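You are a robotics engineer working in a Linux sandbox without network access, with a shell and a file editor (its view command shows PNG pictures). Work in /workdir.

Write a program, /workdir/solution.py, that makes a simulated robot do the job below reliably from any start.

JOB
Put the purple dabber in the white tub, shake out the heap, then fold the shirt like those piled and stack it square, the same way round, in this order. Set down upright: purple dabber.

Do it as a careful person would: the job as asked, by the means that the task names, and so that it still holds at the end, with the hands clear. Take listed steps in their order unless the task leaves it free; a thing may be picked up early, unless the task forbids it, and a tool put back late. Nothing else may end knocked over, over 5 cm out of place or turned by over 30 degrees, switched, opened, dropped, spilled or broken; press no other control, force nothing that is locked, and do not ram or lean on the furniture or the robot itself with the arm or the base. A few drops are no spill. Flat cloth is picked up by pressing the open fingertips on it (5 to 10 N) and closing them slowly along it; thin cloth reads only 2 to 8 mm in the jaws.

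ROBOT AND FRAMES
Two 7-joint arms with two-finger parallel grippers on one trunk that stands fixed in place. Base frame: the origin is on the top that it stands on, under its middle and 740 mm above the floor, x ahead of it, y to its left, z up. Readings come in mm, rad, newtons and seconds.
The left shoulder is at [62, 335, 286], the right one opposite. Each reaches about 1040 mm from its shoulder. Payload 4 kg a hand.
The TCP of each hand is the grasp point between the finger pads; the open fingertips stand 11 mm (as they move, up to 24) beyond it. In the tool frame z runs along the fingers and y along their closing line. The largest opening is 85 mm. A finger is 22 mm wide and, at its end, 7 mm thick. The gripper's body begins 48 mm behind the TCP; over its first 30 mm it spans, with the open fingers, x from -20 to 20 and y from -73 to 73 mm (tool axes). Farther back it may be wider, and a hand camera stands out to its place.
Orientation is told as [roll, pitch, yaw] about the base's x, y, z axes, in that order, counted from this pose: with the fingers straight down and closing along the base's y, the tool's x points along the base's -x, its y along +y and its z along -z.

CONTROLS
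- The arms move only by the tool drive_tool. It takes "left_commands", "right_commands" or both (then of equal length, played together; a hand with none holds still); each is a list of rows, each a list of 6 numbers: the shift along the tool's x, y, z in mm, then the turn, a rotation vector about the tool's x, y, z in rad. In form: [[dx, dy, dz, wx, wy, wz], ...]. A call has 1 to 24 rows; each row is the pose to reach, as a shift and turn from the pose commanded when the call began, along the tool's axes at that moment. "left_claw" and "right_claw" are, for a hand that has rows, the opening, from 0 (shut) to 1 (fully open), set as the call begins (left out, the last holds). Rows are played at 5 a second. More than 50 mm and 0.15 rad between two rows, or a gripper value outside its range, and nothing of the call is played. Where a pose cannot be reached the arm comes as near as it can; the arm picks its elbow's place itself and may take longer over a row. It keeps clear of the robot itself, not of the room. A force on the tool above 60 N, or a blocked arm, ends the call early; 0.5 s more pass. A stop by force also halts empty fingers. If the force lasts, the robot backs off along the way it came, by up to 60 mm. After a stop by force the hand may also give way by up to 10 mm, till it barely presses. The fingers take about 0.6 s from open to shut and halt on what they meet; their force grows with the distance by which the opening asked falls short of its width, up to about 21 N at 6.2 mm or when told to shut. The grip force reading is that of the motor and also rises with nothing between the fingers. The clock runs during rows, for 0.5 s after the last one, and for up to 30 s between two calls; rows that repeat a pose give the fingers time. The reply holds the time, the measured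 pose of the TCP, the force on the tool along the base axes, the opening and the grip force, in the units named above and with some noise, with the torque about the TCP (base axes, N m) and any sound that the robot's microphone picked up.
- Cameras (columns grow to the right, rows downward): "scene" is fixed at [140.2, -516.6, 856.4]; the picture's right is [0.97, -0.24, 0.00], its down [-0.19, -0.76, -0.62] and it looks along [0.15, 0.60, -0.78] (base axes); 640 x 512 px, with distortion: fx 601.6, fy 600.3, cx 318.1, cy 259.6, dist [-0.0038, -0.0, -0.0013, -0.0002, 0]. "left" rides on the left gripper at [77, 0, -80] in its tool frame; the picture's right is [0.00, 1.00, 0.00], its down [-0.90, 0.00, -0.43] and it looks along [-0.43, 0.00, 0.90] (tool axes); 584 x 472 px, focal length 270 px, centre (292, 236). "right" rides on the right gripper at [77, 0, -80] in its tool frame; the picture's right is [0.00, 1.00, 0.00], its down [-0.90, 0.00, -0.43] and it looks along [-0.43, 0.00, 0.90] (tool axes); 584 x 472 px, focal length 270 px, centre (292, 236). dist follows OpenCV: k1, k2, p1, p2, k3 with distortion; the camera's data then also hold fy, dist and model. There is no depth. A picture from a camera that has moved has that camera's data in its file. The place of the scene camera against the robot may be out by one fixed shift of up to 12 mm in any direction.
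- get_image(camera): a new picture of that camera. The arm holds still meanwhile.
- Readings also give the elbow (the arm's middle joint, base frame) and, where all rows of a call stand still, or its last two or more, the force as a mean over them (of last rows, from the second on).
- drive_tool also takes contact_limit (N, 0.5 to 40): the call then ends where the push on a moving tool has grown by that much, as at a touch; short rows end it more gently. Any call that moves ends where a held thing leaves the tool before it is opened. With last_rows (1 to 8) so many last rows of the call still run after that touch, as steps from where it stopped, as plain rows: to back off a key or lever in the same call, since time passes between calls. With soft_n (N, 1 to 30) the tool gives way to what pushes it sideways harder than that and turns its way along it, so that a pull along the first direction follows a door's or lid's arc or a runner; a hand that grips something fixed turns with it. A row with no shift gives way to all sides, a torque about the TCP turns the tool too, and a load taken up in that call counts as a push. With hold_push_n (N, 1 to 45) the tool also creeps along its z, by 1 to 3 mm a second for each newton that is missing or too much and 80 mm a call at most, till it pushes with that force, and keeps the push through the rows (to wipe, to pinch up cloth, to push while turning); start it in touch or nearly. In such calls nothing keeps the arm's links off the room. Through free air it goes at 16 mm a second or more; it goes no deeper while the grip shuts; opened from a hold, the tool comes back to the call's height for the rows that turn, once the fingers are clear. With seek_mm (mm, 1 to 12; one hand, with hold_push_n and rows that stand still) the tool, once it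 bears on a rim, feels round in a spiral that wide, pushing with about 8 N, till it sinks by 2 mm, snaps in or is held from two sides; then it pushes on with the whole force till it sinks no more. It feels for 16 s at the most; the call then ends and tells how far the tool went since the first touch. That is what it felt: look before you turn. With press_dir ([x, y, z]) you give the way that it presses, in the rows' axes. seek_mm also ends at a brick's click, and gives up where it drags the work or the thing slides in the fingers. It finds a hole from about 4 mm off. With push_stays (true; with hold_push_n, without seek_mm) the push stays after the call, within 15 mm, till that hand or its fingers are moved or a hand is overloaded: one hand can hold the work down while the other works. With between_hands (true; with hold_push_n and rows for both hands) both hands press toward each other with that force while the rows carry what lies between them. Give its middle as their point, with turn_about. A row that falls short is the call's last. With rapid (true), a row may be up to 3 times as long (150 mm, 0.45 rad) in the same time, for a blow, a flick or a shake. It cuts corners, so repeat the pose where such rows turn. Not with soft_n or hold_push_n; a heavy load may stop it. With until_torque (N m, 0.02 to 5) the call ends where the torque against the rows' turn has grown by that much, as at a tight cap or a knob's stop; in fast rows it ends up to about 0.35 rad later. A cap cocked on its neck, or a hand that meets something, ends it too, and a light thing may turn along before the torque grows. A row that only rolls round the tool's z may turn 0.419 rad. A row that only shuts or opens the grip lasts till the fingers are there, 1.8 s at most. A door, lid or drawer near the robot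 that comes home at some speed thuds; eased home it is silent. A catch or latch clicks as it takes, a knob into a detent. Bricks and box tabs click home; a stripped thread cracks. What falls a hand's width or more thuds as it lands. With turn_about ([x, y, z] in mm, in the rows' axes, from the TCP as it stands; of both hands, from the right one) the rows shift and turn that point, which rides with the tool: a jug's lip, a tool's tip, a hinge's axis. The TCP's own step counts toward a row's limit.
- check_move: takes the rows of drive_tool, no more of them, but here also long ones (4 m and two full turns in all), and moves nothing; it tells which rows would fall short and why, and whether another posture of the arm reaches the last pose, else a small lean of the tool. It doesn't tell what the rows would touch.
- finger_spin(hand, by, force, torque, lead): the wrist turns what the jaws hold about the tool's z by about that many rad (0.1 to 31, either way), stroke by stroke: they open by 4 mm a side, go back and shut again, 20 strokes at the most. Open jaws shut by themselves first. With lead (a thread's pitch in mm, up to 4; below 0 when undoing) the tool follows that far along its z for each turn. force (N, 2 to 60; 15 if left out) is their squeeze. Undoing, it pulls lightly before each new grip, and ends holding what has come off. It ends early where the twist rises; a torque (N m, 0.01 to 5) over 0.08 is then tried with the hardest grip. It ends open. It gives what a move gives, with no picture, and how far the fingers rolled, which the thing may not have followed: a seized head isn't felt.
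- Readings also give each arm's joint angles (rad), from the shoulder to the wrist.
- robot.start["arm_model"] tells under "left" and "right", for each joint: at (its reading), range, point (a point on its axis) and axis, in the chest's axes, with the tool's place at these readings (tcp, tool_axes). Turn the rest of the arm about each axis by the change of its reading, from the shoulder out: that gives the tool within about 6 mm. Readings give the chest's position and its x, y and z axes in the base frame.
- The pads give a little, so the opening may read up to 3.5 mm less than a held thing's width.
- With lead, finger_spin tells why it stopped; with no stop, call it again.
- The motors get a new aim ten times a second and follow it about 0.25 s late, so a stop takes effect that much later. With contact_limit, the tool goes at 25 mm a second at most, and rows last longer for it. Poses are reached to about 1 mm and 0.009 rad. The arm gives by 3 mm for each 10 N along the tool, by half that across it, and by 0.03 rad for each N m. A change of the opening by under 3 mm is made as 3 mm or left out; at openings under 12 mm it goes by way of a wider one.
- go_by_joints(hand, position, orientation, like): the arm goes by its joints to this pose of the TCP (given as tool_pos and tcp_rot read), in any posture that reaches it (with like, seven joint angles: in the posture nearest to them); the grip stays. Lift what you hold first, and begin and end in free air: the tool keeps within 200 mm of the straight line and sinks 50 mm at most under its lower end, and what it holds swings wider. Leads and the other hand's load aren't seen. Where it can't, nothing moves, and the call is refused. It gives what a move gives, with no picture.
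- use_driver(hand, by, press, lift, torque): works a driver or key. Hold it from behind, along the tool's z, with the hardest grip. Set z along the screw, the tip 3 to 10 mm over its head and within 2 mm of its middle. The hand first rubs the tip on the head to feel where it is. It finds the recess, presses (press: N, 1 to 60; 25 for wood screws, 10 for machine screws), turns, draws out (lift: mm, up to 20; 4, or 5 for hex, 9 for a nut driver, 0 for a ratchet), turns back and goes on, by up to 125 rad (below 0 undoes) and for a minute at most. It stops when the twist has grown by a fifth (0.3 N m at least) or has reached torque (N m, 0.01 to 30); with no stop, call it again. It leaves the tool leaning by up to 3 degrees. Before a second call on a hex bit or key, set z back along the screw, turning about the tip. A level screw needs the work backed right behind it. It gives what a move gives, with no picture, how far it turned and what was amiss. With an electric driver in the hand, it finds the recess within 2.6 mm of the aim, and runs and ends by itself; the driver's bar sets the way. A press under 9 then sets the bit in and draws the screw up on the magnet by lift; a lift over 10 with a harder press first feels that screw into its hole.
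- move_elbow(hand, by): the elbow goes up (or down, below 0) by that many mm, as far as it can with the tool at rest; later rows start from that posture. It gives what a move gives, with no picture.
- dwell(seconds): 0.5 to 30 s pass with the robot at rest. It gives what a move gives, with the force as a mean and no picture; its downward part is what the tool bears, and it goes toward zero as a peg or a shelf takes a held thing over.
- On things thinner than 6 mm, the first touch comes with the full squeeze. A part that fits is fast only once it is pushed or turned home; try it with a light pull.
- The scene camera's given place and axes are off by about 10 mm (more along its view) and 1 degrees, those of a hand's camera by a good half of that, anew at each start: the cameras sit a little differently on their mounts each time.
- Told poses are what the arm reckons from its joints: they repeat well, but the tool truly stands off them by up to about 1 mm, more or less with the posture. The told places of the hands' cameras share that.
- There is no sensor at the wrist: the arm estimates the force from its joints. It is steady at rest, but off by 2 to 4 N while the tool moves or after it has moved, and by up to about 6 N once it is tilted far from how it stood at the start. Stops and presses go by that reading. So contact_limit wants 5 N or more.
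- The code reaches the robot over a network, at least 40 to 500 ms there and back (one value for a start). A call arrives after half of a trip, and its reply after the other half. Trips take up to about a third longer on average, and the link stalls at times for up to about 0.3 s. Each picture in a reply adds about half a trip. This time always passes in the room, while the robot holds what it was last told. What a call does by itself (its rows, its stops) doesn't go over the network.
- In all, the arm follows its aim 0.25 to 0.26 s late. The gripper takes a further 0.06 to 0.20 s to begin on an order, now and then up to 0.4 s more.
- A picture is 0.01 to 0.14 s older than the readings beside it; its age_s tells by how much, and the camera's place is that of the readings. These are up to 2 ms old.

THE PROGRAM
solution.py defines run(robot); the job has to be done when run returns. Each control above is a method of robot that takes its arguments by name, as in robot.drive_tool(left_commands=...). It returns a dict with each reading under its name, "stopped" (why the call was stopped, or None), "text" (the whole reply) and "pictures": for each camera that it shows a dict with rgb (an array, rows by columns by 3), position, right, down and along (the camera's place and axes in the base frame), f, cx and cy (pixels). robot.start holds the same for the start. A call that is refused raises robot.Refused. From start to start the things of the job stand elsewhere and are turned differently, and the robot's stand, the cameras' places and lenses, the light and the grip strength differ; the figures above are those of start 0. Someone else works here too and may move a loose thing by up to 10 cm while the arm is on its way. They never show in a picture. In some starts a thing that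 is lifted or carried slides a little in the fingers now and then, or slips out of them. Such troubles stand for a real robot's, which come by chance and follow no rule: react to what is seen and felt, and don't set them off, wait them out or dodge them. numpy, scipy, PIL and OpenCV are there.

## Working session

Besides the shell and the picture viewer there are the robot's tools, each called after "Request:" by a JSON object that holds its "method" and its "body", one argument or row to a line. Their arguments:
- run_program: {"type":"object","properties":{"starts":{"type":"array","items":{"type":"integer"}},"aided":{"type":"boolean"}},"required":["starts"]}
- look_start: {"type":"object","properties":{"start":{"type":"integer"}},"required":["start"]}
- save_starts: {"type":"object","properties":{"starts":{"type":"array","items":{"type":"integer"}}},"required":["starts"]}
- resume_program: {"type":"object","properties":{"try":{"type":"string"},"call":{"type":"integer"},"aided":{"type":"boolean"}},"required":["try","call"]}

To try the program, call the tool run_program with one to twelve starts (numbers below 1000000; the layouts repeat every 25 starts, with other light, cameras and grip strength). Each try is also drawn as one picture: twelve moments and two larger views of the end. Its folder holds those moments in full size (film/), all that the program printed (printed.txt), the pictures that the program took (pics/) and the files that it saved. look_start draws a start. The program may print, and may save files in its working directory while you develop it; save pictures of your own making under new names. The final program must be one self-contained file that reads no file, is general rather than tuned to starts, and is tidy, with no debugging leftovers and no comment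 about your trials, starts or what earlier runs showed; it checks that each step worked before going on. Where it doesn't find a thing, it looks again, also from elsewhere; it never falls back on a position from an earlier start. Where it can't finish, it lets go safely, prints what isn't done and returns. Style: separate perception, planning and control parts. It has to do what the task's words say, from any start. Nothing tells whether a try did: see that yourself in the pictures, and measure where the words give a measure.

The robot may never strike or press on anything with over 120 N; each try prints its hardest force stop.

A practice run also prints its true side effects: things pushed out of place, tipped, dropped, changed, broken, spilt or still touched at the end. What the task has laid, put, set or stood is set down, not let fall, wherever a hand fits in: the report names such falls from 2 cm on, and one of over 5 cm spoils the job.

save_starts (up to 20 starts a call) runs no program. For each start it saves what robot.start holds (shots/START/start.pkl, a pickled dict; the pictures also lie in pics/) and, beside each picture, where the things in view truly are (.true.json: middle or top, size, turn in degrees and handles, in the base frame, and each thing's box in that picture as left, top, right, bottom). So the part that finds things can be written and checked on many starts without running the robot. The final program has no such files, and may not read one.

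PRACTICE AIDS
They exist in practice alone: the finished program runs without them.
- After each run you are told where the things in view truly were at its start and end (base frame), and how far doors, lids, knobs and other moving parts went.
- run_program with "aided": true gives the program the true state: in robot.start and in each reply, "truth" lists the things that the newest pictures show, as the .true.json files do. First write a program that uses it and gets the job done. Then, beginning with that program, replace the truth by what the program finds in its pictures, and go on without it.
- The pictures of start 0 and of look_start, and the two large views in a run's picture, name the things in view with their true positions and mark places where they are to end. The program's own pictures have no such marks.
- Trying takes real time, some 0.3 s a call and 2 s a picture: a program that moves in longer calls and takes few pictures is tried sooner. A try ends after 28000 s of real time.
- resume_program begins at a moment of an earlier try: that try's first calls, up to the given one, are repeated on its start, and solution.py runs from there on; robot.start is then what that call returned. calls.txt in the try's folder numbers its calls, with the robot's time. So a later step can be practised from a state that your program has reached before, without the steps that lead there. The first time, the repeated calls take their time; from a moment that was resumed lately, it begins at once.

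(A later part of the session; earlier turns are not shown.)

```bash
cd /workdir; cat src/c_plan.py
```

```text
# ----------------------------------------------------------------------------
# Planning
# ----------------------------------------------------------------------------
# A station is a pair of poses, left and right. Its give says how far each pose may be changed
# to suit the arms: in x, y, z, heading, lean across the jaws and lean along the jaws.

FIXED = np.zeros(6)
PINCHING = vec(0, 0, 0, 6, 12, 2)
CARRYING = vec(0, 0, 0, 15, 15, 15)
TRAVELLING = vec(40, 40, 0, 30, 20, 20)
SMOOTHNESS = vec(30, 30, 30, 10, 7, 7)
TRAVEL_HEIGHT = 140.0
SIGHT_ANGLE = 10.5
HOME = np.array([pose((400, y), 396, 0) for y in (300, -300)])


@dataclass
class Scene:
    """What is known to stand round the shirt; the caution is extra room to keep between the arms."""
    table: Block = None
    tub: Block = None
    other_dabber: Block = None
    pile: Block = None
    caution: float = 28.0

    @property
    def tray(self):
        return self.pile and Block(self.pile.frame, tuple(side + 2 * TRAY_BORDER for side in self.pile.size), self.pile.top)

    @property
    def blocks(self):
        return [block for block in (self.tub, self.other_dabber, self.tray) if block]


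def faults(stations, scene):
    """For each station, how far the arms are out of reach, crossed, or too near anything, in several ways."""
    postures = [Posture(hand, stations[..., k, :]) for k, hand in enumerate(HANDS)]
    spheres = [posture.spheres() for posture in postures]
    apart = np.minimum.reduce([sphere_gap(*spheres), sphere_gap(spheres[0], column("right")), sphere_gap(spheres[1], column("left"))])
    excess = [scene.caution - apart, (stations[..., 1, 1] - stations[..., 0, 1] - 40) / 6]
    for posture, (centres, radii) in zip(postures, spheres):
        body, size = centres[..., 1:len(HAND_SPHERES), :], radii[1:len(HAND_SPHERES)]
        room = body[..., 2]
        for block in scene.blocks:
            room = np.minimum(room, np.hypot(np.maximum(block.distance(body), 0), np.maximum(body[..., 2] - block.top, 0)))
        excess += [WRIST_REACH[0] - posture.span, posture.span - WRIST_REACH[1], 4 * (posture.bend - WRIST_BEND),
                   4 * (np.abs(posture.roll) - WRIST_ROLL), -body_gap(posture.hand, centres, radii), (size - room).max(-1),
                   (REAR_LIMIT - posture.rearmost_elbow()) / 2]
    return np.logaddexp(0, np.stack(excess, -1) / 3)


def strain(stations, scene):
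    return (faults(stations, scene) ** 2).sum(-1)


def settle(wish, give, scene, chained=True):
    """Change wished stations, within their give, till they suit the arms. Returns them and their cost."""
    count = len(wish)
    turn = np.tile(np.eye(6), (count, 2, 1, 1))
    turn[..., 4:, 4:] = np.stack([np.moveaxis(unit(wish[..., 3] + side), 0, -1) for side in (0, 90)], -2)
    moves = np.zeros((count, 12, 2, 6))
    moves[:, :6, 0], moves[:, 6:, 1] = np.moveaxis(turn * np.broadcast_to(give, wish.shape)[..., None], 1, 0)
    change = linalg.block_diag(*(moves / SMOOTHNESS).reshape(count, 12, 12).transpose(0, 2, 1))
    steps = (change[12:] - change[:-12]) * chained
    stiffness = np.eye(12 * count) + steps.T @ steps
    nudges = 0.02 * np.concatenate([np.zeros((count, 1, 2, 6)), moves], 1)
    x, best = np.zeros(12 * count), (np.inf, wish)
    for _ in range(16):
        stations = wish + np.einsum("nv,nvhp->nhp", x.reshape(count, 12), moves)
        found = faults(stations[:, None] + nudges, scene)
        cost = x @ stiffness @ x + (found[:, 0] ** 2).sum()
        best = min(best, (cost, stations), key=lambda item: item[0])
        slopes = (found[:, 1:] - found[:, :1]) / 0.02
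        step = linalg.solve(stiffness + linalg.block_diag(*(slopes @ slopes.transpose(0, 2, 1))),
                            stiffness @ x + np.einsum("nvf,nf->nv", slopes, found[:, 0]).ravel(), assume_a="pos")
        if np.abs(step).max() < 0.02:
            break
        x -= 0.7 * np.clip(step, -1, 1)
    return best[1], best[0]


def blend(points, spacing):
    """Rows between given ones, so that no column changes by more than its spacing; without the first row."""
    rows = []
    for a, b in zip(points[:-1], points[1:]):
        count = max(1, int(np.ceil((np.abs(b - a) / spacing).max())))
        rows += list(np.linspace(a, b, count + 1)[1:])
    return np.array(rows)


def lifted(station, z):
    """The station with both hands at least this high."""
    station = np.array(station)
    station[..., 2] = np.maximum(station[..., 2], z)
    return station


def plan_rise(now, z, scene):
    return settle(np.array([now, lifted(now, z)]), np.array([FIXED, CARRYING])[:, None], scene)[0][1:]


def plan_travel(start, goal, scene):
    """A way for both hands through free air: straight, or else one after the other, or round by their homes."""
    first, last = lifted(start, TRAVEL_HEIGHT), lifted(goal, TRAVEL_HEIGHT)
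    detours = [[np.array([last[0], first[1]])], [np.array([first[0], last[1]])]]
    detours += [[np.where(np.arange(2)[:, None] == k, HOME, end) for end in (first, last)] for k in (0, 1)]
    options = []
    for detour in ([], *detours):
        way = blend([start, first, *detour, last, goal], vec(70, 70, 150, 35, 15, 15))
        give = np.tile(TRAVELLING, (len(way) + 1, 2, 1))
        give[0], give[1], give[-2], give[-1] = FIXED, CARRYING, CARRYING, FIXED
        stations, cost = settle(np.concatenate([start[None], way]), give, scene)
        options.append((cost + len(way), stations[1:]))
        halfway = np.linspace(stations[:-1], stations[1:], 3)
        if faults(halfway, scene).max() < faults(np.array([start, goal]), scene).max() + 2.5:
            return stations[1:]
    return min(options, key=lambda option: option[0])[1]


def resting_pose(hand, work, heading):
    """Where a hand waits while the other one is busy at a given place."""
    side = 1 if hand == "left" else -1
    place = vec(400, side * np.clip(side * work[1] + 380, -50, 750))
    arm = bearing(place - SHOULDER[hand][:2])
    return pose(place, 200, np.clip(heading, arm - 120, arm + 120))


def alone(hand, poses, now, work):
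    """Stations with one hand at these poses and the other one out of its way."""
    k = HANDS.index(hand)
    stations = np.zeros(np.shape(poses)[:-1] + (2, 6))
    stations[..., k, :], stations[..., 1 - k, :] = poses, resting_pose(HANDS[1 - k], work, now[1 - k, 3])
    return stations


def turning_cost(stations, now):
    return (((stations[..., 3] - now[:, 3]) / 90) ** 2).sum(-1)


def plan_look(now, target, z, distance, headings, scene):
    """The hand and the station for a picture of a place from above, in the middle of what the fingers leave free."""
    sight = vec(-np.sin(np.radians(SIGHT_ANGLE)), 0, np.cos(np.radians(SIGHT_ANGLE)))
    options = []
    for hand in HANDS:
        toward = unit(bearing(SHOULDER[hand][:2] - target))
        choices = [(heading + turns, slant) for heading in headings for turns in (-360, 0, 360) for slant in range(-15, 46, 5)]
        poses = np.array([pose((0, 0), 0, heading, slant * toward - SIGHT_ANGLE * unit(heading)) for heading, slant in choices])
        tcp, axes = tool_frames(poses)
        poses[:, :3] = at_height(target, z) - tcp - axes @ (CAMERA_IN_TOOL + distance * sight)
        stations = alone(hand, poses, now, target)
        costs = strain(stations, scene) + (np.array(choices)[:, 1] / 8) ** 2 + turning_cost(stations, now)
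        options.append((costs.min(), hand, stations[costs.argmin()]))
    return min(options, key=lambda option: option[0])[1:]


# The dabber

KNOB_GRIP_HEIGHT, KNOB_HEIGHT, LYING_DROOP = 25.0, 44.0, 9.0


@dataclass
class Transfer:
    """One hand's poses for taking the dabber and for setting it down."""
    hand: str
    take: np.ndarray
    put: np.ndarray


def best_transfer(now, takes, puts, costs, scene):
    """Of pairs of poses with given costs, the pair and the hand that suit the arms best."""
    options = []
    for k, hand in enumerate(HANDS):
        cost = costs + ((puts[:, 3] - takes[:, 3]) / 90) ** 2 + ((takes[:, 3] - now[k, 3]) / 90) ** 2
        for poses in (takes, lifted(takes, TRAVEL_HEIGHT), lifted((takes + puts) / 2, 60), lifted(puts, TRAVEL_HEIGHT), puts):
            cost = cost + strain(alone(hand, poses, now, poses[0, :2]), scene)
        options.append((cost.min(), Transfer(hand, takes[cost.argmin()], puts[cost.argmin()])))
    return min(options, key=lambda option: option[0])[1]


def plan_into_tub(now, dabber, scene):
    """Move the standing dabber into the tub, away from the one that is there and with room for the jaws."""
    goal, away = scene.tub.place, scene.tub.frame.heading
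    if scene.other_dabber:
        away = bearing(goal - scene.other_dabber.place)
        goal = goal + np.clip(56 - length(goal - scene.other_dabber.place), 0, 26) * unit(away)
    choices = list(itertools.product(range(-270, 271, 15), away + np.arange(-360, 361, 180), range(-30, 31, 10)))
    takes = np.array([pose(dabber.place, KNOB_GRIP_HEIGHT, first, lean * unit(first)) for first, _, lean in choices])
    puts = np.array([pose(goal, KNOB_GRIP_HEIGHT + TUB_FLOOR, last, lean * unit(last)) for _, last, lean in choices])
    return best_transfer(now, takes, puts, (np.array(choices)[:, 2] / 10) ** 2, scene)


def plan_righting(now, dabber, goal, scene):
    """Take the lying dabber by its knob and stand it at the goal; where the hand has no room to lean, lay it there."""
    in_tub = scene.tub.distance(dabber.place) < 0
    cramped = min(block.distance(dabber.place + 30 * unit(dabber.lying)) for block in scene.blocks) < 25 or in_tub
    takes, puts, costs = [], [], []
    for turn, swing, lean in itertools.product(range(-540, 541, 180), range(-180, 181, 30), (0,) if cramped else (0, 44, 55)):
        heading, tip = dabber.lying + turn, np.radians(lean)
        place = dabber.place + (KNOB_HEIGHT - DABBER_HEIGHT / 2 - 11 * np.sin(tip)) * unit(dabber.lying)
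        z = 2 + FINGER_WIDTH / 2 * np.sin(tip)
        takes.append(pose(place, z + TUB_FLOOR * in_tub, heading, lean * unit(dabber.lying)))
        z, after = (KNOB_HEIGHT - 11 * np.sin(tip), lean - 90 - LYING_DROOP) if lean else (z, 0)
        puts.append(pose(goal, z, heading + swing, after * unit(dabber.lying + swing)))
        costs.append(0 if lean else 12)
    return best_transfer(now, np.array(takes), np.array(puts), np.array(costs), scene)


def plan_low_way(transfer, blocks):
    """Poses from taking to just over the place of setting down, no higher than the things in the way call for."""
    way = blend([transfer.take, transfer.put], vec(30, 30, 30, 15, 8, 8))
    way = np.vstack([transfer.take, way])
    tops = np.max([np.where(block.distance(way) < 32, block.top, 0) for block in blocks], 0)
    tipped = length(transfer.take[4:] - transfer.put[4:]) > 60
    way[:, 2] += ndimage.maximum_filter1d(tops, 3) + (35 if tipped else 10)
    return way


# The shirt

HANG_HEIGHT, SLEEVE_SPAN, HEAP_SLACK, HEM_INSET = 500.0, 455.0, 180.0, 20.0
HEM_SPAN = HEM_WIDTH - 2 * HEM_INSET + 3
# Outlines that must lie on the free table, from the hem toward the collar.
SHORT_LAY = [(a, t) for a in np.linspace(25, 325, 9) for t in (-175, -90, 0, 90, 175)]
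FLAT_LAY = ([(a, t) for a in np.linspace(0, 400, 11) for t in (-160, -80, 0, 80, 160)]
            + [(a, t) for a in (260, 320, 380) for t in (-200, 200)] + [(435, t) for t in (-70, 0, 70)])
HALF_LAY = [(a, t * half) for a, half in ((0, 165), (60, 165), (120, 200), (180, 200), (225, 150), (250, 70)) for t in (-1, -0.5, 0, 0.5, 1)]
ACROSS_THE_FRONT = [side + turn for side in (-90, 90) for turn in range(-30, 31, 10)]


@dataclass
class Pinch:
    """A place on the cloth and the direction in which the jaws close on it."""
    place: np.ndarray
    jaws: float


def bar(middle, z, facing, span, lean=0.0):
    """Two hands that hold an edge of cloth between them, as [x, y, z, facing, span, lean].

    The facing is across the edge. The lean tips the bodies of both hands that way.
    """
    return vec(middle[0], middle[1], z, facing, span, lean)


def bar_between(port, starboard):
    """The bar between two pinches, with the first on the left of its facing."""
    line = port.place - starboard.place
    return bar((port.place + starboard.place) / 2, 0, bearing(line) - 90, length(line))


@dataclass
class Hold:
    """Whether the left hand is on the left of a bar's facing (1) or on its right (-1), and how the hands are turned."""
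    side: int
    turns: np.ndarray

    def line(self, facing):
        """The direction from the right hand to the left one; it is never that of crossed arms, -90."""
        return 90 + wrap(facing + 90 * self.side - 90)

    def stations(self, bars):
        """Stations along a row of bars, from the first one on."""
        bars = np.array(bars)
        bars[:, 3] = self.line(bars[:, 3])
        bars = np.vstack([bars[:1], *([blend(bars, vec(70, 70, 90, 20, 120, 20))] if len(bars) > 1 else [])])
        return np.array([[pose((x, y) + end * span / 2 * unit(line), z, line + turn, lean * unit(line - 90 * self.side))
                          for end, turn in zip((1, -1), self.turns)] for x, y, z, line, span, lean in bars])


def plan_hold(now, port, starboard, bars, scene):
    """The best way for the two hands to take two pinches and follow the bars: hold, first station and cost."""
    bars = [bar_between(port, starboard), *bars]
    options = []
    for side in (1, -1):
        line = Hold(side, np.zeros(2)).line(bars[0][3])
        first = vec(*[wrap(pinch.jaws + 90 - line) for pinch in (port, starboard)[::side]])
        for extra in itertools.product((-360, -180, 0, 180), repeat=2):
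            hold = Hold(side, first + extra)
            wish = np.array([hold.stations([b])[0] for b in bars])
            rolls = np.abs([Posture(hand, wish[:, k]).roll for k, hand in enumerate(HANDS)])
            crossed = (wish[:, 1, 1] - wish[:, 0, 1]).max() > 150
            if rolls[:, 0].max() < WRIST_ROLL + 15 and rolls.max() < WRIST_ROLL + 70 and not crossed:
                give = np.array([PINCHING] + [CARRYING] * (len(bars) - 1))[:, None]
                stations, cost = settle(wish, give, scene, chained=False)
                options.append((hold, stations[0], cost + 0.3 * turning_cost(wish[0], now)))
    return min(options, key=lambda option: option[2], default=(None, None, np.inf))


def plan_carry(now, hold, bars, scene):
    """Stations from the present one, which is at the first bar, along the other bars."""
    wish = hold.stations(bars)
    wish[..., 3:] += (now - wish[0])[:, 3:] * (0.7 ** np.arange(len(wish)))[:, None, None]
    give = np.tile(CARRYING, (len(wish), 2, 1))
    give[0] = FIXED
    return settle(wish, give, scene)[0][1:]


def standing_on(station, z, opening):
    """The station at which the lowest edges of the fingertips, at this opening, are at a given height."""
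    station = np.array(station)
    lean = np.radians(station[:, 4:])
    across = np.abs((lean * unit(station[:, 3]).T).sum(-1))
    drawn_in = finger_reach(0.0) - finger_reach(opening)
    station[:, :2] -= drawn_in * lean
    station[:, 2] = z + FINGER_WIDTH / 2 * np.sin(across) - drawn_in * np.cos(length(lean))
    return station


def free_room(places, scene):
    """How far places on the table are from where cloth may not lie."""
    return np.minimum.reduce([scene.tub.distance(places) - 15, scene.tray.distance(places) + 12,
                              10 - scene.table.distance(places), length(places) - 70, places[..., 0] - 30,
                              *[length(places - SHOULDER[hand][:2]) - 70 for hand in HANDS]])


def free_places(scene, footprint, headings, worked):
    """Frames at which a footprint lies clear of everything and the worked places are in easy reach, with their costs."""
    places = grid((-200, 900), (-1300, 1300), 10)
    room = free_room(places, scene)
    origins = grid((50, 620), (-700, 701), 10).reshape(-1, 2)
    options = []
    for heading in headings:
        axes = Frame(vec(0, 0), heading).axes
        covered = (origins[:, None] + np.array(footprint) @ axes - places[0, 0]) / 10
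        clear = ndimage.map_coordinates(room, [covered[..., 0], covered[..., 1]], order=1, mode="nearest").min(1)
        hands = origins[:, None] + np.array(worked) @ axes
        far = np.maximum(*[length(hands - SHOULDER[hand][:2]) for hand in HANDS])
        cost = (np.maximum(0, 35 - clear) / 7) ** 2 + ((np.maximum(0, far - 560) / 70) ** 2).sum(1)
        cost += ((np.maximum(0, 230 - hands[..., 0]) / 90) ** 2).sum(1)
        options.append((cost.min(), Frame(origins[cost.argmin()], heading)))
    return sorted(options, key=lambda option: option[0])


@dataclass
class Hang:
    """How to take the shirt, the bars up to where it hangs, and where it is to be laid."""
    cost: float
    hold: Hold
    station: np.ndarray
    way: list
    place: Frame


def pinch_height(pinch, scene):
    """The height of what lies under a pinch, or None if the fingers have no even ground there."""
    if scene.pile.distance(pinch.place) < -3:
        return scene.pile.top
    tips = pinch.place + np.outer((-26, 0, 26), unit(pinch.jaws))
    room = min(scene.tub.distance(tips).min(), scene.tray.distance(tips).min(), -scene.table.distance(pinch.place))
    return 0.0 if room > 12 else None


def corner_pinch(corner, scene):
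    """A pinch as near to a corner as the fingers find even ground, or None."""
    pinches = (Pinch(corner.place - inset * unit(corner.outward), corner.outward + 90) for inset in (13, 25, 40, 55))
    return next((pinch for pinch in pinches if pinch_height(pinch, scene) is not None), None)


def corner_pinches(outline, released, scene):
    """Pinches on two corners of a crumpled shirt, the left one first.

    Sharp corners that lie a side's length apart are likely to be neighbours on the shirt.
    Those at the places where the hands last let go have been tried.
    """
    def cost(pair):
        tried = sum((length(released - corner.place) < 60).any() for corner in pair)
        return abs(length(pair[0].place - pair[1].place) - 340) + 150 * sum(corner.angle > 122 for corner in pair) + 50 * tried ** 2

    corners = [corner for corner in outline.corners(24, 170) if corner_pinch(corner, scene)]
    if len(corners) < 2:
        raise Unfinished("the shirt lies where the hands cannot pinch it")
    pair = min(itertools.combinations(corners, 2), key=cost)
    return sorted((corner_pinch(corner, scene) for corner in pair), key=lambda pinch: -pinch.place[1])


def shoulder_pinches(outline, frame):
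    """Pinches on the shoulders of a flat shirt, such that their bar faces the hem; laid that way, it is turned over."""
    return [Pinch(frame.world((outline.ends(frame, [across])[1][0] - 21, across)), frame.heading + 90) for across in (-135, 135)]


def hem_pinches(frame, width):
    """Pinches on both corners of the hem, such that their bar faces away from the shirt."""
    return [Pinch(frame.world((0.85 * HEM_INSET, side * (width / 2 - 0.85 * HEM_INSET))), frame.heading - 45 * side)
            for side in (-1, 1)]


def short_lay(place, span):
    """Bars that hang a shirt by two corners over a place and lay its lower part out behind them."""
    narrow = min(span, 300)
    return [bar(place.world((a, 0)), z, place.heading, width, lean) for a, z, width, lean in (
        (20, HANG_HEIGHT - 20, span, 0), (20, 365, span, 0), (110, 250, span, 0), (235, 140, (span + narrow) / 2, 0),
        (285, 55, narrow, 10))]


def cheapest(places, plan):
    """The best of the plans for some places, which come with their own costs, the lowest first."""
    best = None
    for cost, place in places:
        if best is None or cost < best.cost:
            option = plan(place)
            option.cost = cost + option.cost / 3
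            best = option if best is None or option.cost < best.cost else best
    return best


def awkwardness(place, scene):
    """A cost for a high hang with one hand behind the other, and for the turn that is left to do before stacking.

    The shirt is best picked up for stacking with its collar away from the pile.
    """
    ready = scene.pile.frame.heading - 90 * np.sign(scene.pile.place[1])
    return 15 * np.sin(np.radians(place.heading)) ** 2 + (wrap(place.heading - ready) / 40) ** 2


def plan_corner_hang(now, pinches, slack, scene):
    """Take the shirt by two corners, which have some slack between them, and lay it toward the facing of their bar."""
    start = bar_between(*pinches)

    def plan(place):
        lay = short_lay(place, SLEEVE_SPAN)
        way = [start, bar(start[:2], 130, start[3], start[4] + slack / 9),
               bar((2 * start[:2] + lay[0][:2]) / 3, HANG_HEIGHT - 40, start[3], start[4] + slack / 2),
               short_lay(place, start[4] + slack)[0]]
        hold, station, effort = plan_hold(now, *pinches, way[2:] + lay[:1] + lay[-2:], scene)
        effort += plan_hold(now, *hem_pinches(Frame(place.world((60, 0)), place.heading), HEM_WIDTH), [], scene)[2]
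        return Hang(effort + awkwardness(place, scene), hold, station, way, place)

    headings = 15 * np.round(start[3] / 15) + np.arange(-90, 91, 15)
    return cheapest(free_places(scene, SHORT_LAY, headings, [(60, 0), (285, 0)]), plan)


def flat_lay(place, span=HEM_SPAN):
    """Bars that hang a shirt by its hem and lay it out flat from the collar on."""
    return [bar(place.world((a, 0)), z, place.heading + 180, span, lean) for a, z, lean in (
        (412, HANG_HEIGHT + 20, 0), (412, 420, 0), (272, 235, 0), (142, 105, 5), (22, 20, 10))]


def plan_hem_hang(now, pinches, scene):
    """Take the shirt by its hem and lay it flat where the hands can take it again at its waist."""
    start = bar_between(*pinches)
    span = min(start[4], HEM_SPAN)

    def plan(place):
        lay = flat_lay(place, span)
        way = [start, bar(start[:2] - 30 * unit(start[3]), 60, start[3], span),
               bar(start[:2] - 170 * unit(start[3]), HANG_HEIGHT, start[3], span), lay[0]]
        hold, station, effort = plan_hold(now, *pinches, way[2:] + lay[2::2], scene)
        effort += plan_hold(now, *waist_pinches(place, SHIRT_LENGTH / 2, (-HEM_WIDTH / 2, HEM_WIDTH / 2)), [], scene)[2]
        return Hang(effort + awkwardness(place, scene), hold, station, way, place)

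    return cheapest(free_places(scene, FLAT_LAY, range(-180, 180, 10), [(20, 0), (200, 0), (410, 0)]), plan)


def plan_put_down(now, hand, scene):
    """Stations at which one hand lifts the shirt clear and draws it out on the free table."""
    k = HANDS.index(hand)
    options = []
    for cost, place in free_places(scene, FLAT_LAY, ACROSS_THE_FRONT, [(20, 0), (410, 0)])[:4]:
        way = [now[k], lifted(now[k], HANG_HEIGHT + 60)]
        for along, z in ((400, HANG_HEIGHT + 60), (400, 480), (30, 30)):
            spot = place.world((along, 0))
            way.append(pose(spot, z, bearing(spot - SHOULDER[hand][:2])))
        wish = np.array([now, *[alone(hand, row, now, row) for row in way[1:]]])
        wish = np.concatenate([now[None], blend(wish, vec(70, 70, 90, 25, 15, 15))])
        give = np.tile(TRAVELLING, (len(wish), 2, 1))
        give[0] = FIXED
        stations, effort = settle(wish, give, scene)
        options.append((cost + effort / 10, stations[1:], place))
    return min(options, key=lambda option: option[0])[1:]


def waist_pinches(shirt, line, sides):
    return [Pinch(shirt.world((line, across)), shirt.heading) for across in (sides[0] + 22, sides[1] - 22)]


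def plan_half_fold(now, pinches, scene):
    """Lift the flat shirt by its waist, so that it hangs folded, and lay it, turned toward the pile, with its lower half underneath."""
    start = bar_between(*pinches)
    span = start[4] + 3
    lift = [bar(start[:2] - back * unit(start[3]), z, start[3], span) for back, z in ((10, 25), (180, 210), (170, 290))]

    def plan(place):
        lay = [bar(place.world((along, 0)), z, place.heading + 180, span, lean) for along, z, lean in (
            (238, 290, 0), (238, 232, 0), (143, 125, 10), (63, 50, 22), (20, 20, 25), (-3, 16, 25))]
        hold, station, effort = plan_hold(now, *pinches, [lift[-1], lay[0], lay[-1]], scene)
        return Hang(effort + plan_stack(now, place, scene).cost, hold, station, [start, *lift, *lay], place)

    return cheapest(free_places(scene, HALF_LAY, range(-180, 180, 15), [(0, -135), (0, 135), (238, -135), (238, 135)]), plan)


def plan_stack(now, half, scene):
    """Lift the halved shirt by the line of one side fold and drape it on the pile.

    The far sleeve and side land first, and are covered on the way back; the near ones swing under by their weight.
    The stiff end with the half fold bends wider than the collar end, so it is laid farther out.
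    """
    pile, options = scene.pile, []
    top = Frame(pile.frame.world((pile.size[0] / 2, 0)), pile.frame.heading + 180)
    for side in (1, -1):
        pinches = [Pinch(half.world((along, side * pile.size[1] / 2)), half.heading + 90) for along in (20, 162)][::side]
        start = bar_between(*pinches)
        goal, facing, span = top.world((99, side * pile.size[1] / 2)), top.heading + 90 * side, start[4] + 3
        lift = [bar(start[:2] + out * unit(start[3]), z, start[3], span) for out, z in ((-10, 25), (-200, 220), (-170, 360))]
        drape = [bar(goal + out * unit(facing), pile.top + z, facing + side * skew, span, lean) for out, z, skew, lean in (
            (-67, 315, 5, 0), (-121, 262, 5, 0), (-156, 225, 5, 0), (-216, 175, 5, 0), (-168, 150, 3, 0), (-125, 115, 0, 5),
            (-50, 45, 0, 20), (-12, 18, 0, 25))]
        hold, station, cost = plan_hold(now, *pinches, [lift[-1], drape[0], drape[3], drape[-1]], scene)
        options.append(Hang(cost, hold, station, [start, *lift, *drape], top))
    return min(options, key=lambda option: option.cost)
```

```bash
cd /workdir; cat src/d_act.py src/e_job.py; cat dev/log.py
```

```text
# ----------------------------------------------------------------------------
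# Control
# ----------------------------------------------------------------------------

class Interrupted(Exception):
    """A move did not go as planned; the step has to be looked at again."""


class Rig:
    """The two arms and their cameras."""

    def __init__(self, robot, scene):
        self.robot, self.scene, self.readings = robot, scene, robot.start
        self.now = self.measured()
        self.openings = np.full(2, FULL_OPENING)
        self.pad_pictures = {hand: [] for hand in HANDS}
        self.shifts = dict.fromkeys(HANDS, np.zeros(3))

    def measured(self):
        frames = [(vec(*self.readings[hand + "_tool_pos"]),
                   Rotation.from_euler("xyz", self.readings[hand + "_tcp_rot"]).as_matrix() @ TOOL_AT_ZERO) for hand in HANDS]
        return np.array([pose_of(hand, *frame) for hand, frame in zip(HANDS, frames)])

    def widths(self):
        return vec(*[self.readings[hand + "_grip_width"] for hand in HANDS])

    def holding(self):
        return (self.openings == 0) & (self.widths() > 0.6)

    # Keeping the arms in the posture that the plans count on

    def swing_to(self, k, goal):
        """Bring one arm by its joints to a pose, with the elbow up."""
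        posture = Posture(HANDS[k], goal)
        try:
            self.readings = self.robot.go_by_joints(
                hand=HANDS[k], position=posture.tcp.tolist(), like=posture.joints(),
                orientation=Rotation.from_matrix(posture.axes @ TOOL_AT_ZERO).as_euler("xyz").tolist())
        except self.robot.Refused as refusal:
            raise Interrupted(refusal)
        self.now = np.where(np.arange(2)[:, None] == k, self.measured(), self.now)

    def go_home(self):
        """Bring both arms to where they overlook the table; one may have to make way for the other."""
        away = [0, 1]
        for k in away * 2:
            with suppress(Interrupted):
                if k in away:
                    self.rise(TRAVEL_HEIGHT * (np.arange(2) == k))
                    self.swing_to(k, HOME[k])
                    away.remove(k)

    def raise_elbows(self):
        for hand, row in zip(HANDS, self.now):
            astray = Posture(hand, row).elbow - self.readings[hand + "_elbow"]
            if length(astray) > 65:
                self.readings = self.robot.move_elbow(hand=hand, by=float(max(astray[2], 0) + 10))

    def unwind(self):
        """Set the joints of an arm right that has wound itself up; its hand must be empty."""
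        for k, hand in enumerate(HANDS):
            astray = np.abs(vec(*Posture(hand, self.now[k]).joints()) - self.readings[hand + "_joint angles"])
            if np.degrees(astray[:3].max()) > 45 and self.now[k, 2] > TRAVEL_HEIGHT - 5:
                with suppress(Interrupted):
                    self.swing_to(k, self.now[k])

    # Moving

    def rows_to(self, stations, step):
        """Stations at the spacing of the robot's rows."""
        rows, stations = [], np.concatenate([self.now[None], stations])
        for a, b in zip(stations[:-1], stations[1:]):
            turn = np.radians(np.abs(b[:, 3] - a[:, 3]) + length(b[:, 4:] - a[:, 4:]))
            count = max(1, np.ceil(length(b[:, :3] - a[:, :3]).max() / step), np.ceil(turn.max() / 0.135))
            rows += list(np.linspace(a, b, int(count) + 1)[1:])
        return np.array(rows)

    def drive(self, stations, opening=None, step=45.0, **options):
        """Move both hands through stations. With a contact limit, returns whether they met something."""
        rows = self.rows_to(stations, step)
        if opening is not None:
            self.openings = np.broadcast_to(opening, 2).astype(float)
            options.update({hand + "_claw": float(width / FULL_OPENING) for hand, width in zip(HANDS, self.openings)})
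        for part in np.array_split(rows, (len(rows) + 23) // 24):
            (places, axes), (place, frame) = tool_frames(part), tool_frames(self.now)
            for k, hand in enumerate(HANDS):
                turns = Rotation.from_matrix(frame[k].T @ axes[:, k]).as_rotvec()
                options[hand + "_commands"] = np.c_[(places[:, k] - place[k]) @ frame[k], turns].tolist()
            self.readings = self.robot.drive_tool(**options)
            stopped, text, measured = self.readings["stopped"], self.readings["text"], self.measured()
            if stopped and "contact_limit" in options and "left the tool" not in stopped:
                way = np.linspace(np.concatenate([self.now[None], part[:-1]]), part, 40).reshape(-1, 2, 6)
                self.now = way[length(way[..., :3] - measured[:, :3]).argmin(0), [0, 1]]
                return True
            missed = np.abs(measured - part[-1]).max() > 20
            self.now = measured if stopped or missed or "out of reach" in text else part[-1]
            self.scene.caution = min(self.scene.caution + 10 * ("other arm" in text), 50)
            if stopped or missed:
                raise Interrupted(stopped or "an arm fell short of its pose")
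        return False

    def follow(self, stations, opening=None, step=45.0):
        """Drive a long way in parts, and bring the elbows back up after each."""
        for part in np.array_split(stations, (len(stations) + 4) // 5):
            self.drive(part, opening, step)
            self.raise_elbows()

    def set_jaws(self, opening):
        self.drive([self.now], opening)

    def rise(self, z):
        if (self.now[:, 2] < z - 5).any():
            self.drive(plan_rise(self.now, z, self.scene))

    def travel(self, goal, opening):
        """Move the empty hands to a station; where they are held up, start again from home."""
        for tries_left in (2, 1, 0):
            try:
                self.unwind()
                return self.follow(plan_travel(self.now, goal, self.scene), opening)
            except Interrupted:
                if not tries_left:
                    raise
                self.go_home()

    # Looking

    def picture(self, hand):
        picture = self.robot.get_image(camera=hand)["pictures"][hand]
        if len(self.pad_pictures[hand]) < 4 and self.widths()[HANDS.index(hand)] > FULL_OPENING - 1:
            self.pad_pictures[hand].append(picture)
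            self.shifts[hand] = camera_shift(self.pad_pictures[hand])
        other = 1 - HANDS.index(hand)
        parts = [*map(column, HANDS), (MAST_SPHERES[:, :3], MAST_SPHERES[:, 3]), Posture(HANDS[other], self.now[other]).spheres()]
        return View(picture, self.shifts[hand], parts)

    def look(self, target, z, distance, headings):
        """A view of a place from above, with empty hands."""
        hand, station = plan_look(self.now, target, z, distance, headings, self.scene)
        self.travel(station, FULL_OPENING)
        return self.picture(hand)

    # Handling cloth

    def pinch(self, station, opening, thickness=0.0):
        """Press the open fingertips of both hands on the cloth and shut them."""
        if station is None:
            raise Interrupted("the hands cannot take the shirt there")
        z = thickness + vec(*[pinch_height(Pinch(row[:2], row[3] + 90), self.scene) or 0 for row in station])
        self.travel(standing_on(station, z + 90, opening), opening)
        for deeper in (0, 1.5):
            self.drive([standing_on(station, z + height, opening) for height in (15, -deeper)], opening)
            self.set_jaws(0)
            if self.holding().all():
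                return
            self.set_jaws(opening)
        raise Interrupted("a pinch took no cloth")

    def carry(self, hold, bars, step=45.0):
        """Move the pinched cloth along bars."""
        self.follow(plan_carry(self.now, hold, bars, self.scene), step=step)
        if not self.holding().all():
            raise Interrupted("the cloth slipped out of a hand")

    def let_go(self, opening):
        """Open the jaws and lift the hands. Returns the places at which they held something."""
        places = self.now[self.holding(), :2]
        self.set_jaws(np.maximum(opening, self.openings))
        with suppress(Interrupted):
            self.rise(np.clip(self.now[:, 2] + 110, TRAVEL_HEIGHT, TRAVEL_HEIGHT + 40))
        return places


class Job:
    """The steps of the job; each looks before it acts and checks what came of it."""

    def __init__(self, robot):
        self.scene = Scene()
        self.rig = Rig(robot, self.scene)
        self.dabber = self.shirt = None
        self.released = np.empty((0, 2))

    # Finding things

    def locate(self, name, find, guess, z, distance, headings=range(-180, 180, 30)):
        """Look at a thing from above: where it should be, and failing that all over the table."""
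        search = [vec(340, y) for y in (0, -560, 560, -250, 250)]
        aim, sightings = guess, 0
        while aim is not None or search:
            if aim is None:
                thing = find(self.rig.look(search.pop(0), 0, 560, (0,)))
            else:
                thing = find(self.rig.look(aim, z, distance, headings))
                sightings += thing is not None
                if thing and (sightings > 2 or not thing.cut and length(thing.place - aim) < distance / 4):
                    return thing
                distance = min(distance * 1.15, 620) if thing and thing.cut else distance
            aim = thing and thing.place
        raise Unfinished(f"the {name} was not found")

    def survey(self):
        self.rig.go_home()
        views = [self.rig.picture(hand) for hand in HANDS]
        self.scene.table = find_table(views)

        def first(name, find, z, distance):
            seen = sorted(filter(None, map(find, views)), key=lambda thing: thing.cut)
            return seen[0] if seen else self.locate(name, find, None, z, distance)

        self.scene.pile = first("pile", find_pile, PILE_HEIGHT, 380)
        self.shirt = first("shirt", lambda view: find_shirt(view, 20), 0, 420)
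        self.scene.tub = first("tub", find_tub, TUB_HEIGHT, 300)
        self.dabber = first("purple dabber", find_dabber, 25, 260)
        if self.scene.pile.cut:
            self.see_pile()

    def see_tub(self):
        """Look at the tub and return the view."""
        scene, views = self.scene, []

        def find(view):
            views.append(view)
            return find_tub(view, scene.tub.place) or find_tub(view)

        scene.tub = self.locate("tub", find, scene.tub.place, TUB_HEIGHT, 280)
        scene.other_dabber = find_in_tub(views[-1], scene.tub)
        return views[-1]

    def see_pile(self):
        pile = self.scene.pile
        headings = wrap(pile.frame.heading + np.arange(0, 360, 90))
        self.scene.pile = self.locate("pile", find_pile, pile.place, PILE_HEIGHT, 310, headings)

    def see_shirt(self, guess, heading, z, distance, turn=90):
        headings = wrap(heading + np.arange(0, 360, turn))
        z += PILE_HEIGHT * (self.scene.pile.distance(guess) < 0)
        self.shirt = self.locate("shirt", lambda view: find_shirt(view, z), guess, z, distance, headings)

    # The dabber

    def put_dabber_in_tub(self):
        scene, free_spot = self.scene, self.dabber.place
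        for _ in range(8):
            try:
                seen = find_dabber(self.see_tub())
                if seen and seen.lying is None and scene.tub.distance(seen.place) < 3 - DABBER_WIDTH / 2:
                    return
                self.dabber = self.locate("purple dabber", find_dabber, (seen or self.dabber).place, 25, 240)
                if self.dabber.lying is None:
                    self.move_dabber(plan_into_tub(self.rig.now, self.dabber, scene))
                else:
                    self.move_dabber(plan_righting(self.rig.now, self.dabber, free_spot, scene))
            except Interrupted as trouble:
                log('trouble', trouble)
                self.release_dabber()
        raise Unfinished("the purple dabber does not stand in the tub")

    def release_dabber(self):
        """After a mishap, set down what is still in the jaws and lift the hands."""
        rig = self.rig
        with suppress(Interrupted):
            if rig.holding().any():
                below = rig.now.copy()
                below[rig.holding(), 2] = np.minimum(below[rig.holding(), 2], KNOB_GRIP_HEIGHT - 2)
                rig.drive([below], step=4, contact_limit=6)
        with suppress(Interrupted):
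            rig.let_go(50)

    def move_dabber(self, transfer):
        rig, hand, k = self.rig, transfer.hand, HANDS.index(transfer.hand)
        jaws = np.arange(2) == k

        def stations(*poses):
            return [alone(hand, row, rig.now, row) for row in poses]

        def set_down(goal):
            for limit in (6, 12):
                if rig.now[k, 2] > goal[2] + 2:
                    rig.drive(stations(goal - pose((0, 0), 2, 0)), step=4, contact_limit=limit)
            self.dabber = Dabber(goal[:2])
            rig.let_go(np.where(jaws, 44, FULL_OPENING))

        # It may have been moved while the hand came, so the hand goes down only when it is still right below.
        rig.travel(*stations(lifted(transfer.take, DABBER_HEIGHT + 20)), FULL_OPENING)
        seen = find_dabber(rig.picture(hand))
        if seen is None or length(seen.place - self.dabber.place) > 8:
            self.dabber = seen or self.dabber
            raise Interrupted("the dabber is not under the hand")
        transfer.take[:2] += seen.place - self.dabber.place
        rig.set_jaws(np.where(jaws, 60 if self.dabber.lying is None else 46, FULL_OPENING))
        rig.drive(stations(transfer.take), step=6, contact_limit=12)
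        rig.set_jaws(np.where(jaws, 0, FULL_OPENING))
        if not 12 < rig.widths()[k] < DABBER_WIDTH + 4:
            raise Interrupted("the dabber is not in the jaws")
        way = plan_low_way(transfer, [*self.scene.blocks, self.shirt.block(HEAP_HEIGHT)])
        try:
            rig.drive(stations(*way), step=30)
        finally:
            self.dabber = Dabber(rig.now[k, :2])
        if self.scene.tub.distance(transfer.put) < 0 and not shows_tub(rig.picture(hand), self.scene.tub):
            rig.drive(stations(*lifted(way[::-1], way[-1, 2] + 8)), step=30)
            set_down(transfer.take)
        else:
            set_down(transfer.put)

    # The shirt

    def stretch_and_shake(self, hang, span):
        """Draw the hands apart till the cloth is taut, up to a given span, and shake it. Returns the span."""
        rig, start = self.rig, hang.way[-1]
        rig.carry(hang.hold, hang.way)
        if span > start[4] + 3:
            wider = plan_carry(rig.now, hang.hold, [start, bar(start[:2], start[2], start[3], span)], self.scene)
            taut = rig.drive(wider, contact_limit=7)
            span = length(rig.now[0, :2] - rig.now[1, :2]) - 8 * taut
        bars = [bar(start[:2], start[2] - dip, start[3], span) for dip in (0, 0, 90)]
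        high, low = plan_carry(rig.now, hang.hold, bars, self.scene)[[0, -1]]
        rig.drive([low, high, low, high, high], step=140, rapid=True)
        return span

    def hang_by_corners(self, pinches):
        """Lift the shirt by two corners, shake it and lay its lower part out. Returns the frame of the lay."""
        rig = self.rig
        hang = plan_corner_hang(rig.now, pinches, 0 if len(self.released) else HEAP_SLACK, self.scene)
        rig.pinch(hang.station, 42)
        span = self.stretch_and_shake(hang, max(SLEEVE_SPAN, hang.way[-1][4]))
        rig.carry(hang.hold, short_lay(hang.place, span - 6))
        self.released = rig.let_go(42)
        self.see_shirt(hang.place.world((180, 0)), hang.place.heading, 3, 500)
        return hang.place

    def hang_by_hem(self, pinches):
        """Lift the shirt by its hem, shake it and lay it flat. Returns the frame at its hem."""
        rig = self.rig
        hang = plan_hem_hang(rig.now, pinches, self.scene)
        rig.pinch(hang.station, 36)
        rig.carry(hang.hold, flat_lay(hang.place, self.stretch_and_shake(hang, HEM_SPAN)))
        self.released = rig.let_go(42)
        self.see_shirt(hang.place.world((210, 0)), hang.place.heading, 3, 560)
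        return along_the_sides(self.shirt, hang.place)

    def put_down(self):
        """After a mishap, get the shirt out of the hands and onto the free table. Returns about where it lies."""
        rig = self.rig
        place = rig.now[:, :2].mean(0) if (rig.openings == 0).any() else self.shirt.place
        if rig.holding().any() and rig.now[:, 2].max() > 70:
            k = int(np.argmax(rig.widths() * rig.holding()))
            with suppress(Interrupted):
                rig.set_jaws(np.where(np.arange(2) == k, 0, 42))
                way, lay = plan_put_down(rig.now, HANDS[k], self.scene)
                rig.follow(way)
                place = lay.world((230, 0))
        self.released = rig.let_go(42)
        return place

    def shake_out(self):
        """Get the shirt to lie flat with its print up; returns the frame at its hem."""
        lay, hem_tries = None, 0
        for _ in range(8):
            hem = find_hem(self.shirt, lay and lay.heading) if hem_tries < 2 else None
            if hem is None or any(pinch_height(pinch, self.scene) is None for pinch in hem_pinches(*hem)):
                lay, hem_tries = self.hang_by_corners(corner_pinches(self.shirt, self.released, self.scene)), 0
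                continue
            lay, hem_tries = self.hang_by_hem(hem_pinches(*hem)), hem_tries + 1
            report(self.shirt, lay)
            if lies_flat(self.shirt, lay):
                if self.shirt.roof is not None:
                    return lay
                lay, hem_tries = self.hang_by_corners(shoulder_pinches(self.shirt, lay)), 0
        raise Interrupted("the shirt does not lie flat")

    def fold_in_half(self, shirt):
        """Fold the lower half of the flat shirt under; returns the frame at the fold."""
        rig, wanted = self.rig, self.scene.pile.size[0]
        line = collar_tips(self.shirt, shirt) - wanted + 6
        sides = np.median(self.shirt.sides(shirt, line - np.arange(0, 50, 10.0)), 1)
        fold = plan_half_fold(rig.now, waist_pinches(shirt, line, sides), self.scene)
        rig.pinch(fold.station, 38)
        rig.carry(fold.hold, fold.way, step=32)
        self.released = rig.let_go(44)
        self.see_pile()
        self.see_shirt(fold.place.world((wanted / 2, 0)), fold.place.heading, 12, 350, 180)
        half = across_the_fold(self.shirt, fold.place)
        report(self.shirt, half)
        if abs(collar_tips(self.shirt, half) - wanted) > 20 or self.shirt.roof is None:
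            raise Interrupted("the fold across the shirt is not in its place")
        return half

    def stack(self, half):
        """Fold the sides of the halved shirt under while laying it on the pile."""
        rig, pile = self.rig, self.scene.pile
        fold = plan_stack(rig.now, half, self.scene)
        rig.pinch(fold.station, 40, 1)
        rig.carry(fold.hold, fold.way[:5], step=38)
        rig.carry(fold.hold, fold.way[4:], step=25)
        self.released = rig.let_go(47)
        self.see_shirt(pile.place, pile.frame.heading, 15, 370)
        report(self.shirt, fold.place)
        log('packet_error', packet_error(self.shirt, pile))
        if packet_error(self.shirt, pile) > 0 or self.shirt.roof is None:
            raise Interrupted("the shirt does not lie neatly on the pile")

    def fold_and_stack(self):
        mishap = None
        for _ in range(5):
            try:
                self.see_shirt(self.put_down() if mishap else self.shirt.place, 0, 8, 520 if mishap else 340)
                return self.stack(self.fold_in_half(self.shake_out()))
            except Interrupted as trouble:
                log('trouble', trouble)
                mishap = trouble
        raise Unfinished(mishap)


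def run(robot):
    job = Job(robot)
    steps = [("finding the things", job.survey),
             ("putting the purple dabber in the tub", job.put_dabber_in_tub),
             ("shaking out, folding and stacking the shirt", job.fold_and_stack),
             ("checking that the dabber still stands in the tub", job.put_dabber_in_tub)]
    for done, (_, step) in enumerate(steps):
        try:
            step()
        except (Unfinished, Interrupted, robot.Refused) as trouble:
            print(f"Not done: {'; '.join(name for name, _ in steps[done:])} ({trouble}).")
            with suppress(Interrupted, robot.Refused):
                if job.rig.holding().any():
                    job.put_down()
            break
    job.rig.go_home()


# ---- development logging ----
import time, json, builtins, traceback
np.set_printoptions(precision=0, suppress=True, linewidth=200)
_LOG = open('log.txt', 'w'); _T = time.time(); _C = time.process_time()
def log(*a):
    _LOG.write(' '.join(map(str, a)) + '\n'); _LOG.flush()
def _dev(rep, h):
    p = pose_of(h, vec(*rep[h + "_tool_pos"]), Rotation.from_euler("xyz", rep[h + "_tcp_rot"]).as_matrix() @ TOOL_AT_ZERO)
    _RAW.write(json.dumps([h] + [list(map(float, rep[h + k])) for k in ('_tool_pos', '_tcp_rot', '_elbow', '_joint angles')]) + '\n'); _RAW.flush()
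    return length(Posture(h, p).elbow - rep[h + '_elbow'])
_RAW = open('raw.txt', 'w')
def peek(job): job.rig.robot.get_image(camera='scene')
class _Spy:
    def __init__(s, robot): s.r = robot; s.Refused = robot.Refused; s.n = 0; s.start = robot.start
    def __getattr__(s, name):
        def call(**kw):
            s.n += 1
            rep = getattr(s.r, name)(**kw)
            who = '<'.join(f.name for f in traceback.extract_stack()[-2:-6:-1] if f.name not in ('drive', 'call'))
            if 'left_tool_pos' in rep:
                g = lambda v: ' '.join(f'{x:.0f}' for x in v)
                extra = [l for l in rep['text'].split('\n') if not l.startswith(('left_', 'right_', 'chest', 'clock', 'left joints', 'right joints'))]
                log(f"#{s.n} {who} t={rep['clock']} ({time.time()-_T:.0f}s cpu {time.process_time()-_C:.0f}) " + ' '.join(
                    f"{h[0].upper()}({g(rep[h+'_tool_pos'])}) w{rep[h+'_grip_width']} F({g(rep[h+'_force'])}) e{_dev(rep, h):.0f}" for h in HANDS), rep['stopped'] or '', extra or '')
            else:
                log(f"#{s.n} {who} {name} {kw}")
                for t in rep.get('truth') or []:
                    if t.get('name', '').startswith('yellow'): log('   truth', {k: v for k, v in t.items() if k not in ('name', 'box')}.__repr__().replace('.0', ''))
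            return rep
        return call
_run = run
def run(robot):
    spy = _Spy(robot)
    if 'left_tool_pos' not in robot.start: spy.start = spy.dwell(seconds=0.5)
    try: _run(spy)
    except Exception: log(traceback.format_exc()); builtins.print(traceback.format_exc().splitlines()[-1])
def report(o, frame):
    st = np.arange(10, 450, 30.0); st = st[st < frame.local(o.points)[:, 0].max()]
    log('frame', frame, 'area', round(o.area), 'cut', o.cut, 'roof', None if o.roof is None else frame.local(o.roof))
    log('   sides', *o.sides(frame, st)); log('   ends', *o.ends(frame, np.arange(-90, 91, 15)))
def _tell(name):
    f = globals()[name]
    def g(*a, **k):
        t = time.process_time(); r = f(*a, **k)
        log(f'  {name} {time.process_time()-t:.1f}s ->', ' '.join(repr(r).split()).replace('np.float64','').replace('array','')[:700] if not isinstance(r, Hang) else f'{r.cost:.1f} {r.hold} {r.place} {r.station.tolist()!r:.0}'); return r
    globals()[name] = g
for _n in ('plan_into_tub', 'plan_righting', 'shows_tub', 'plan_corner_hang', 'plan_hem_hang', 'plan_half_fold', 'find_dabber', 'find_tub', 'find_pile', 'camera_shift'): _tell(_n)
```

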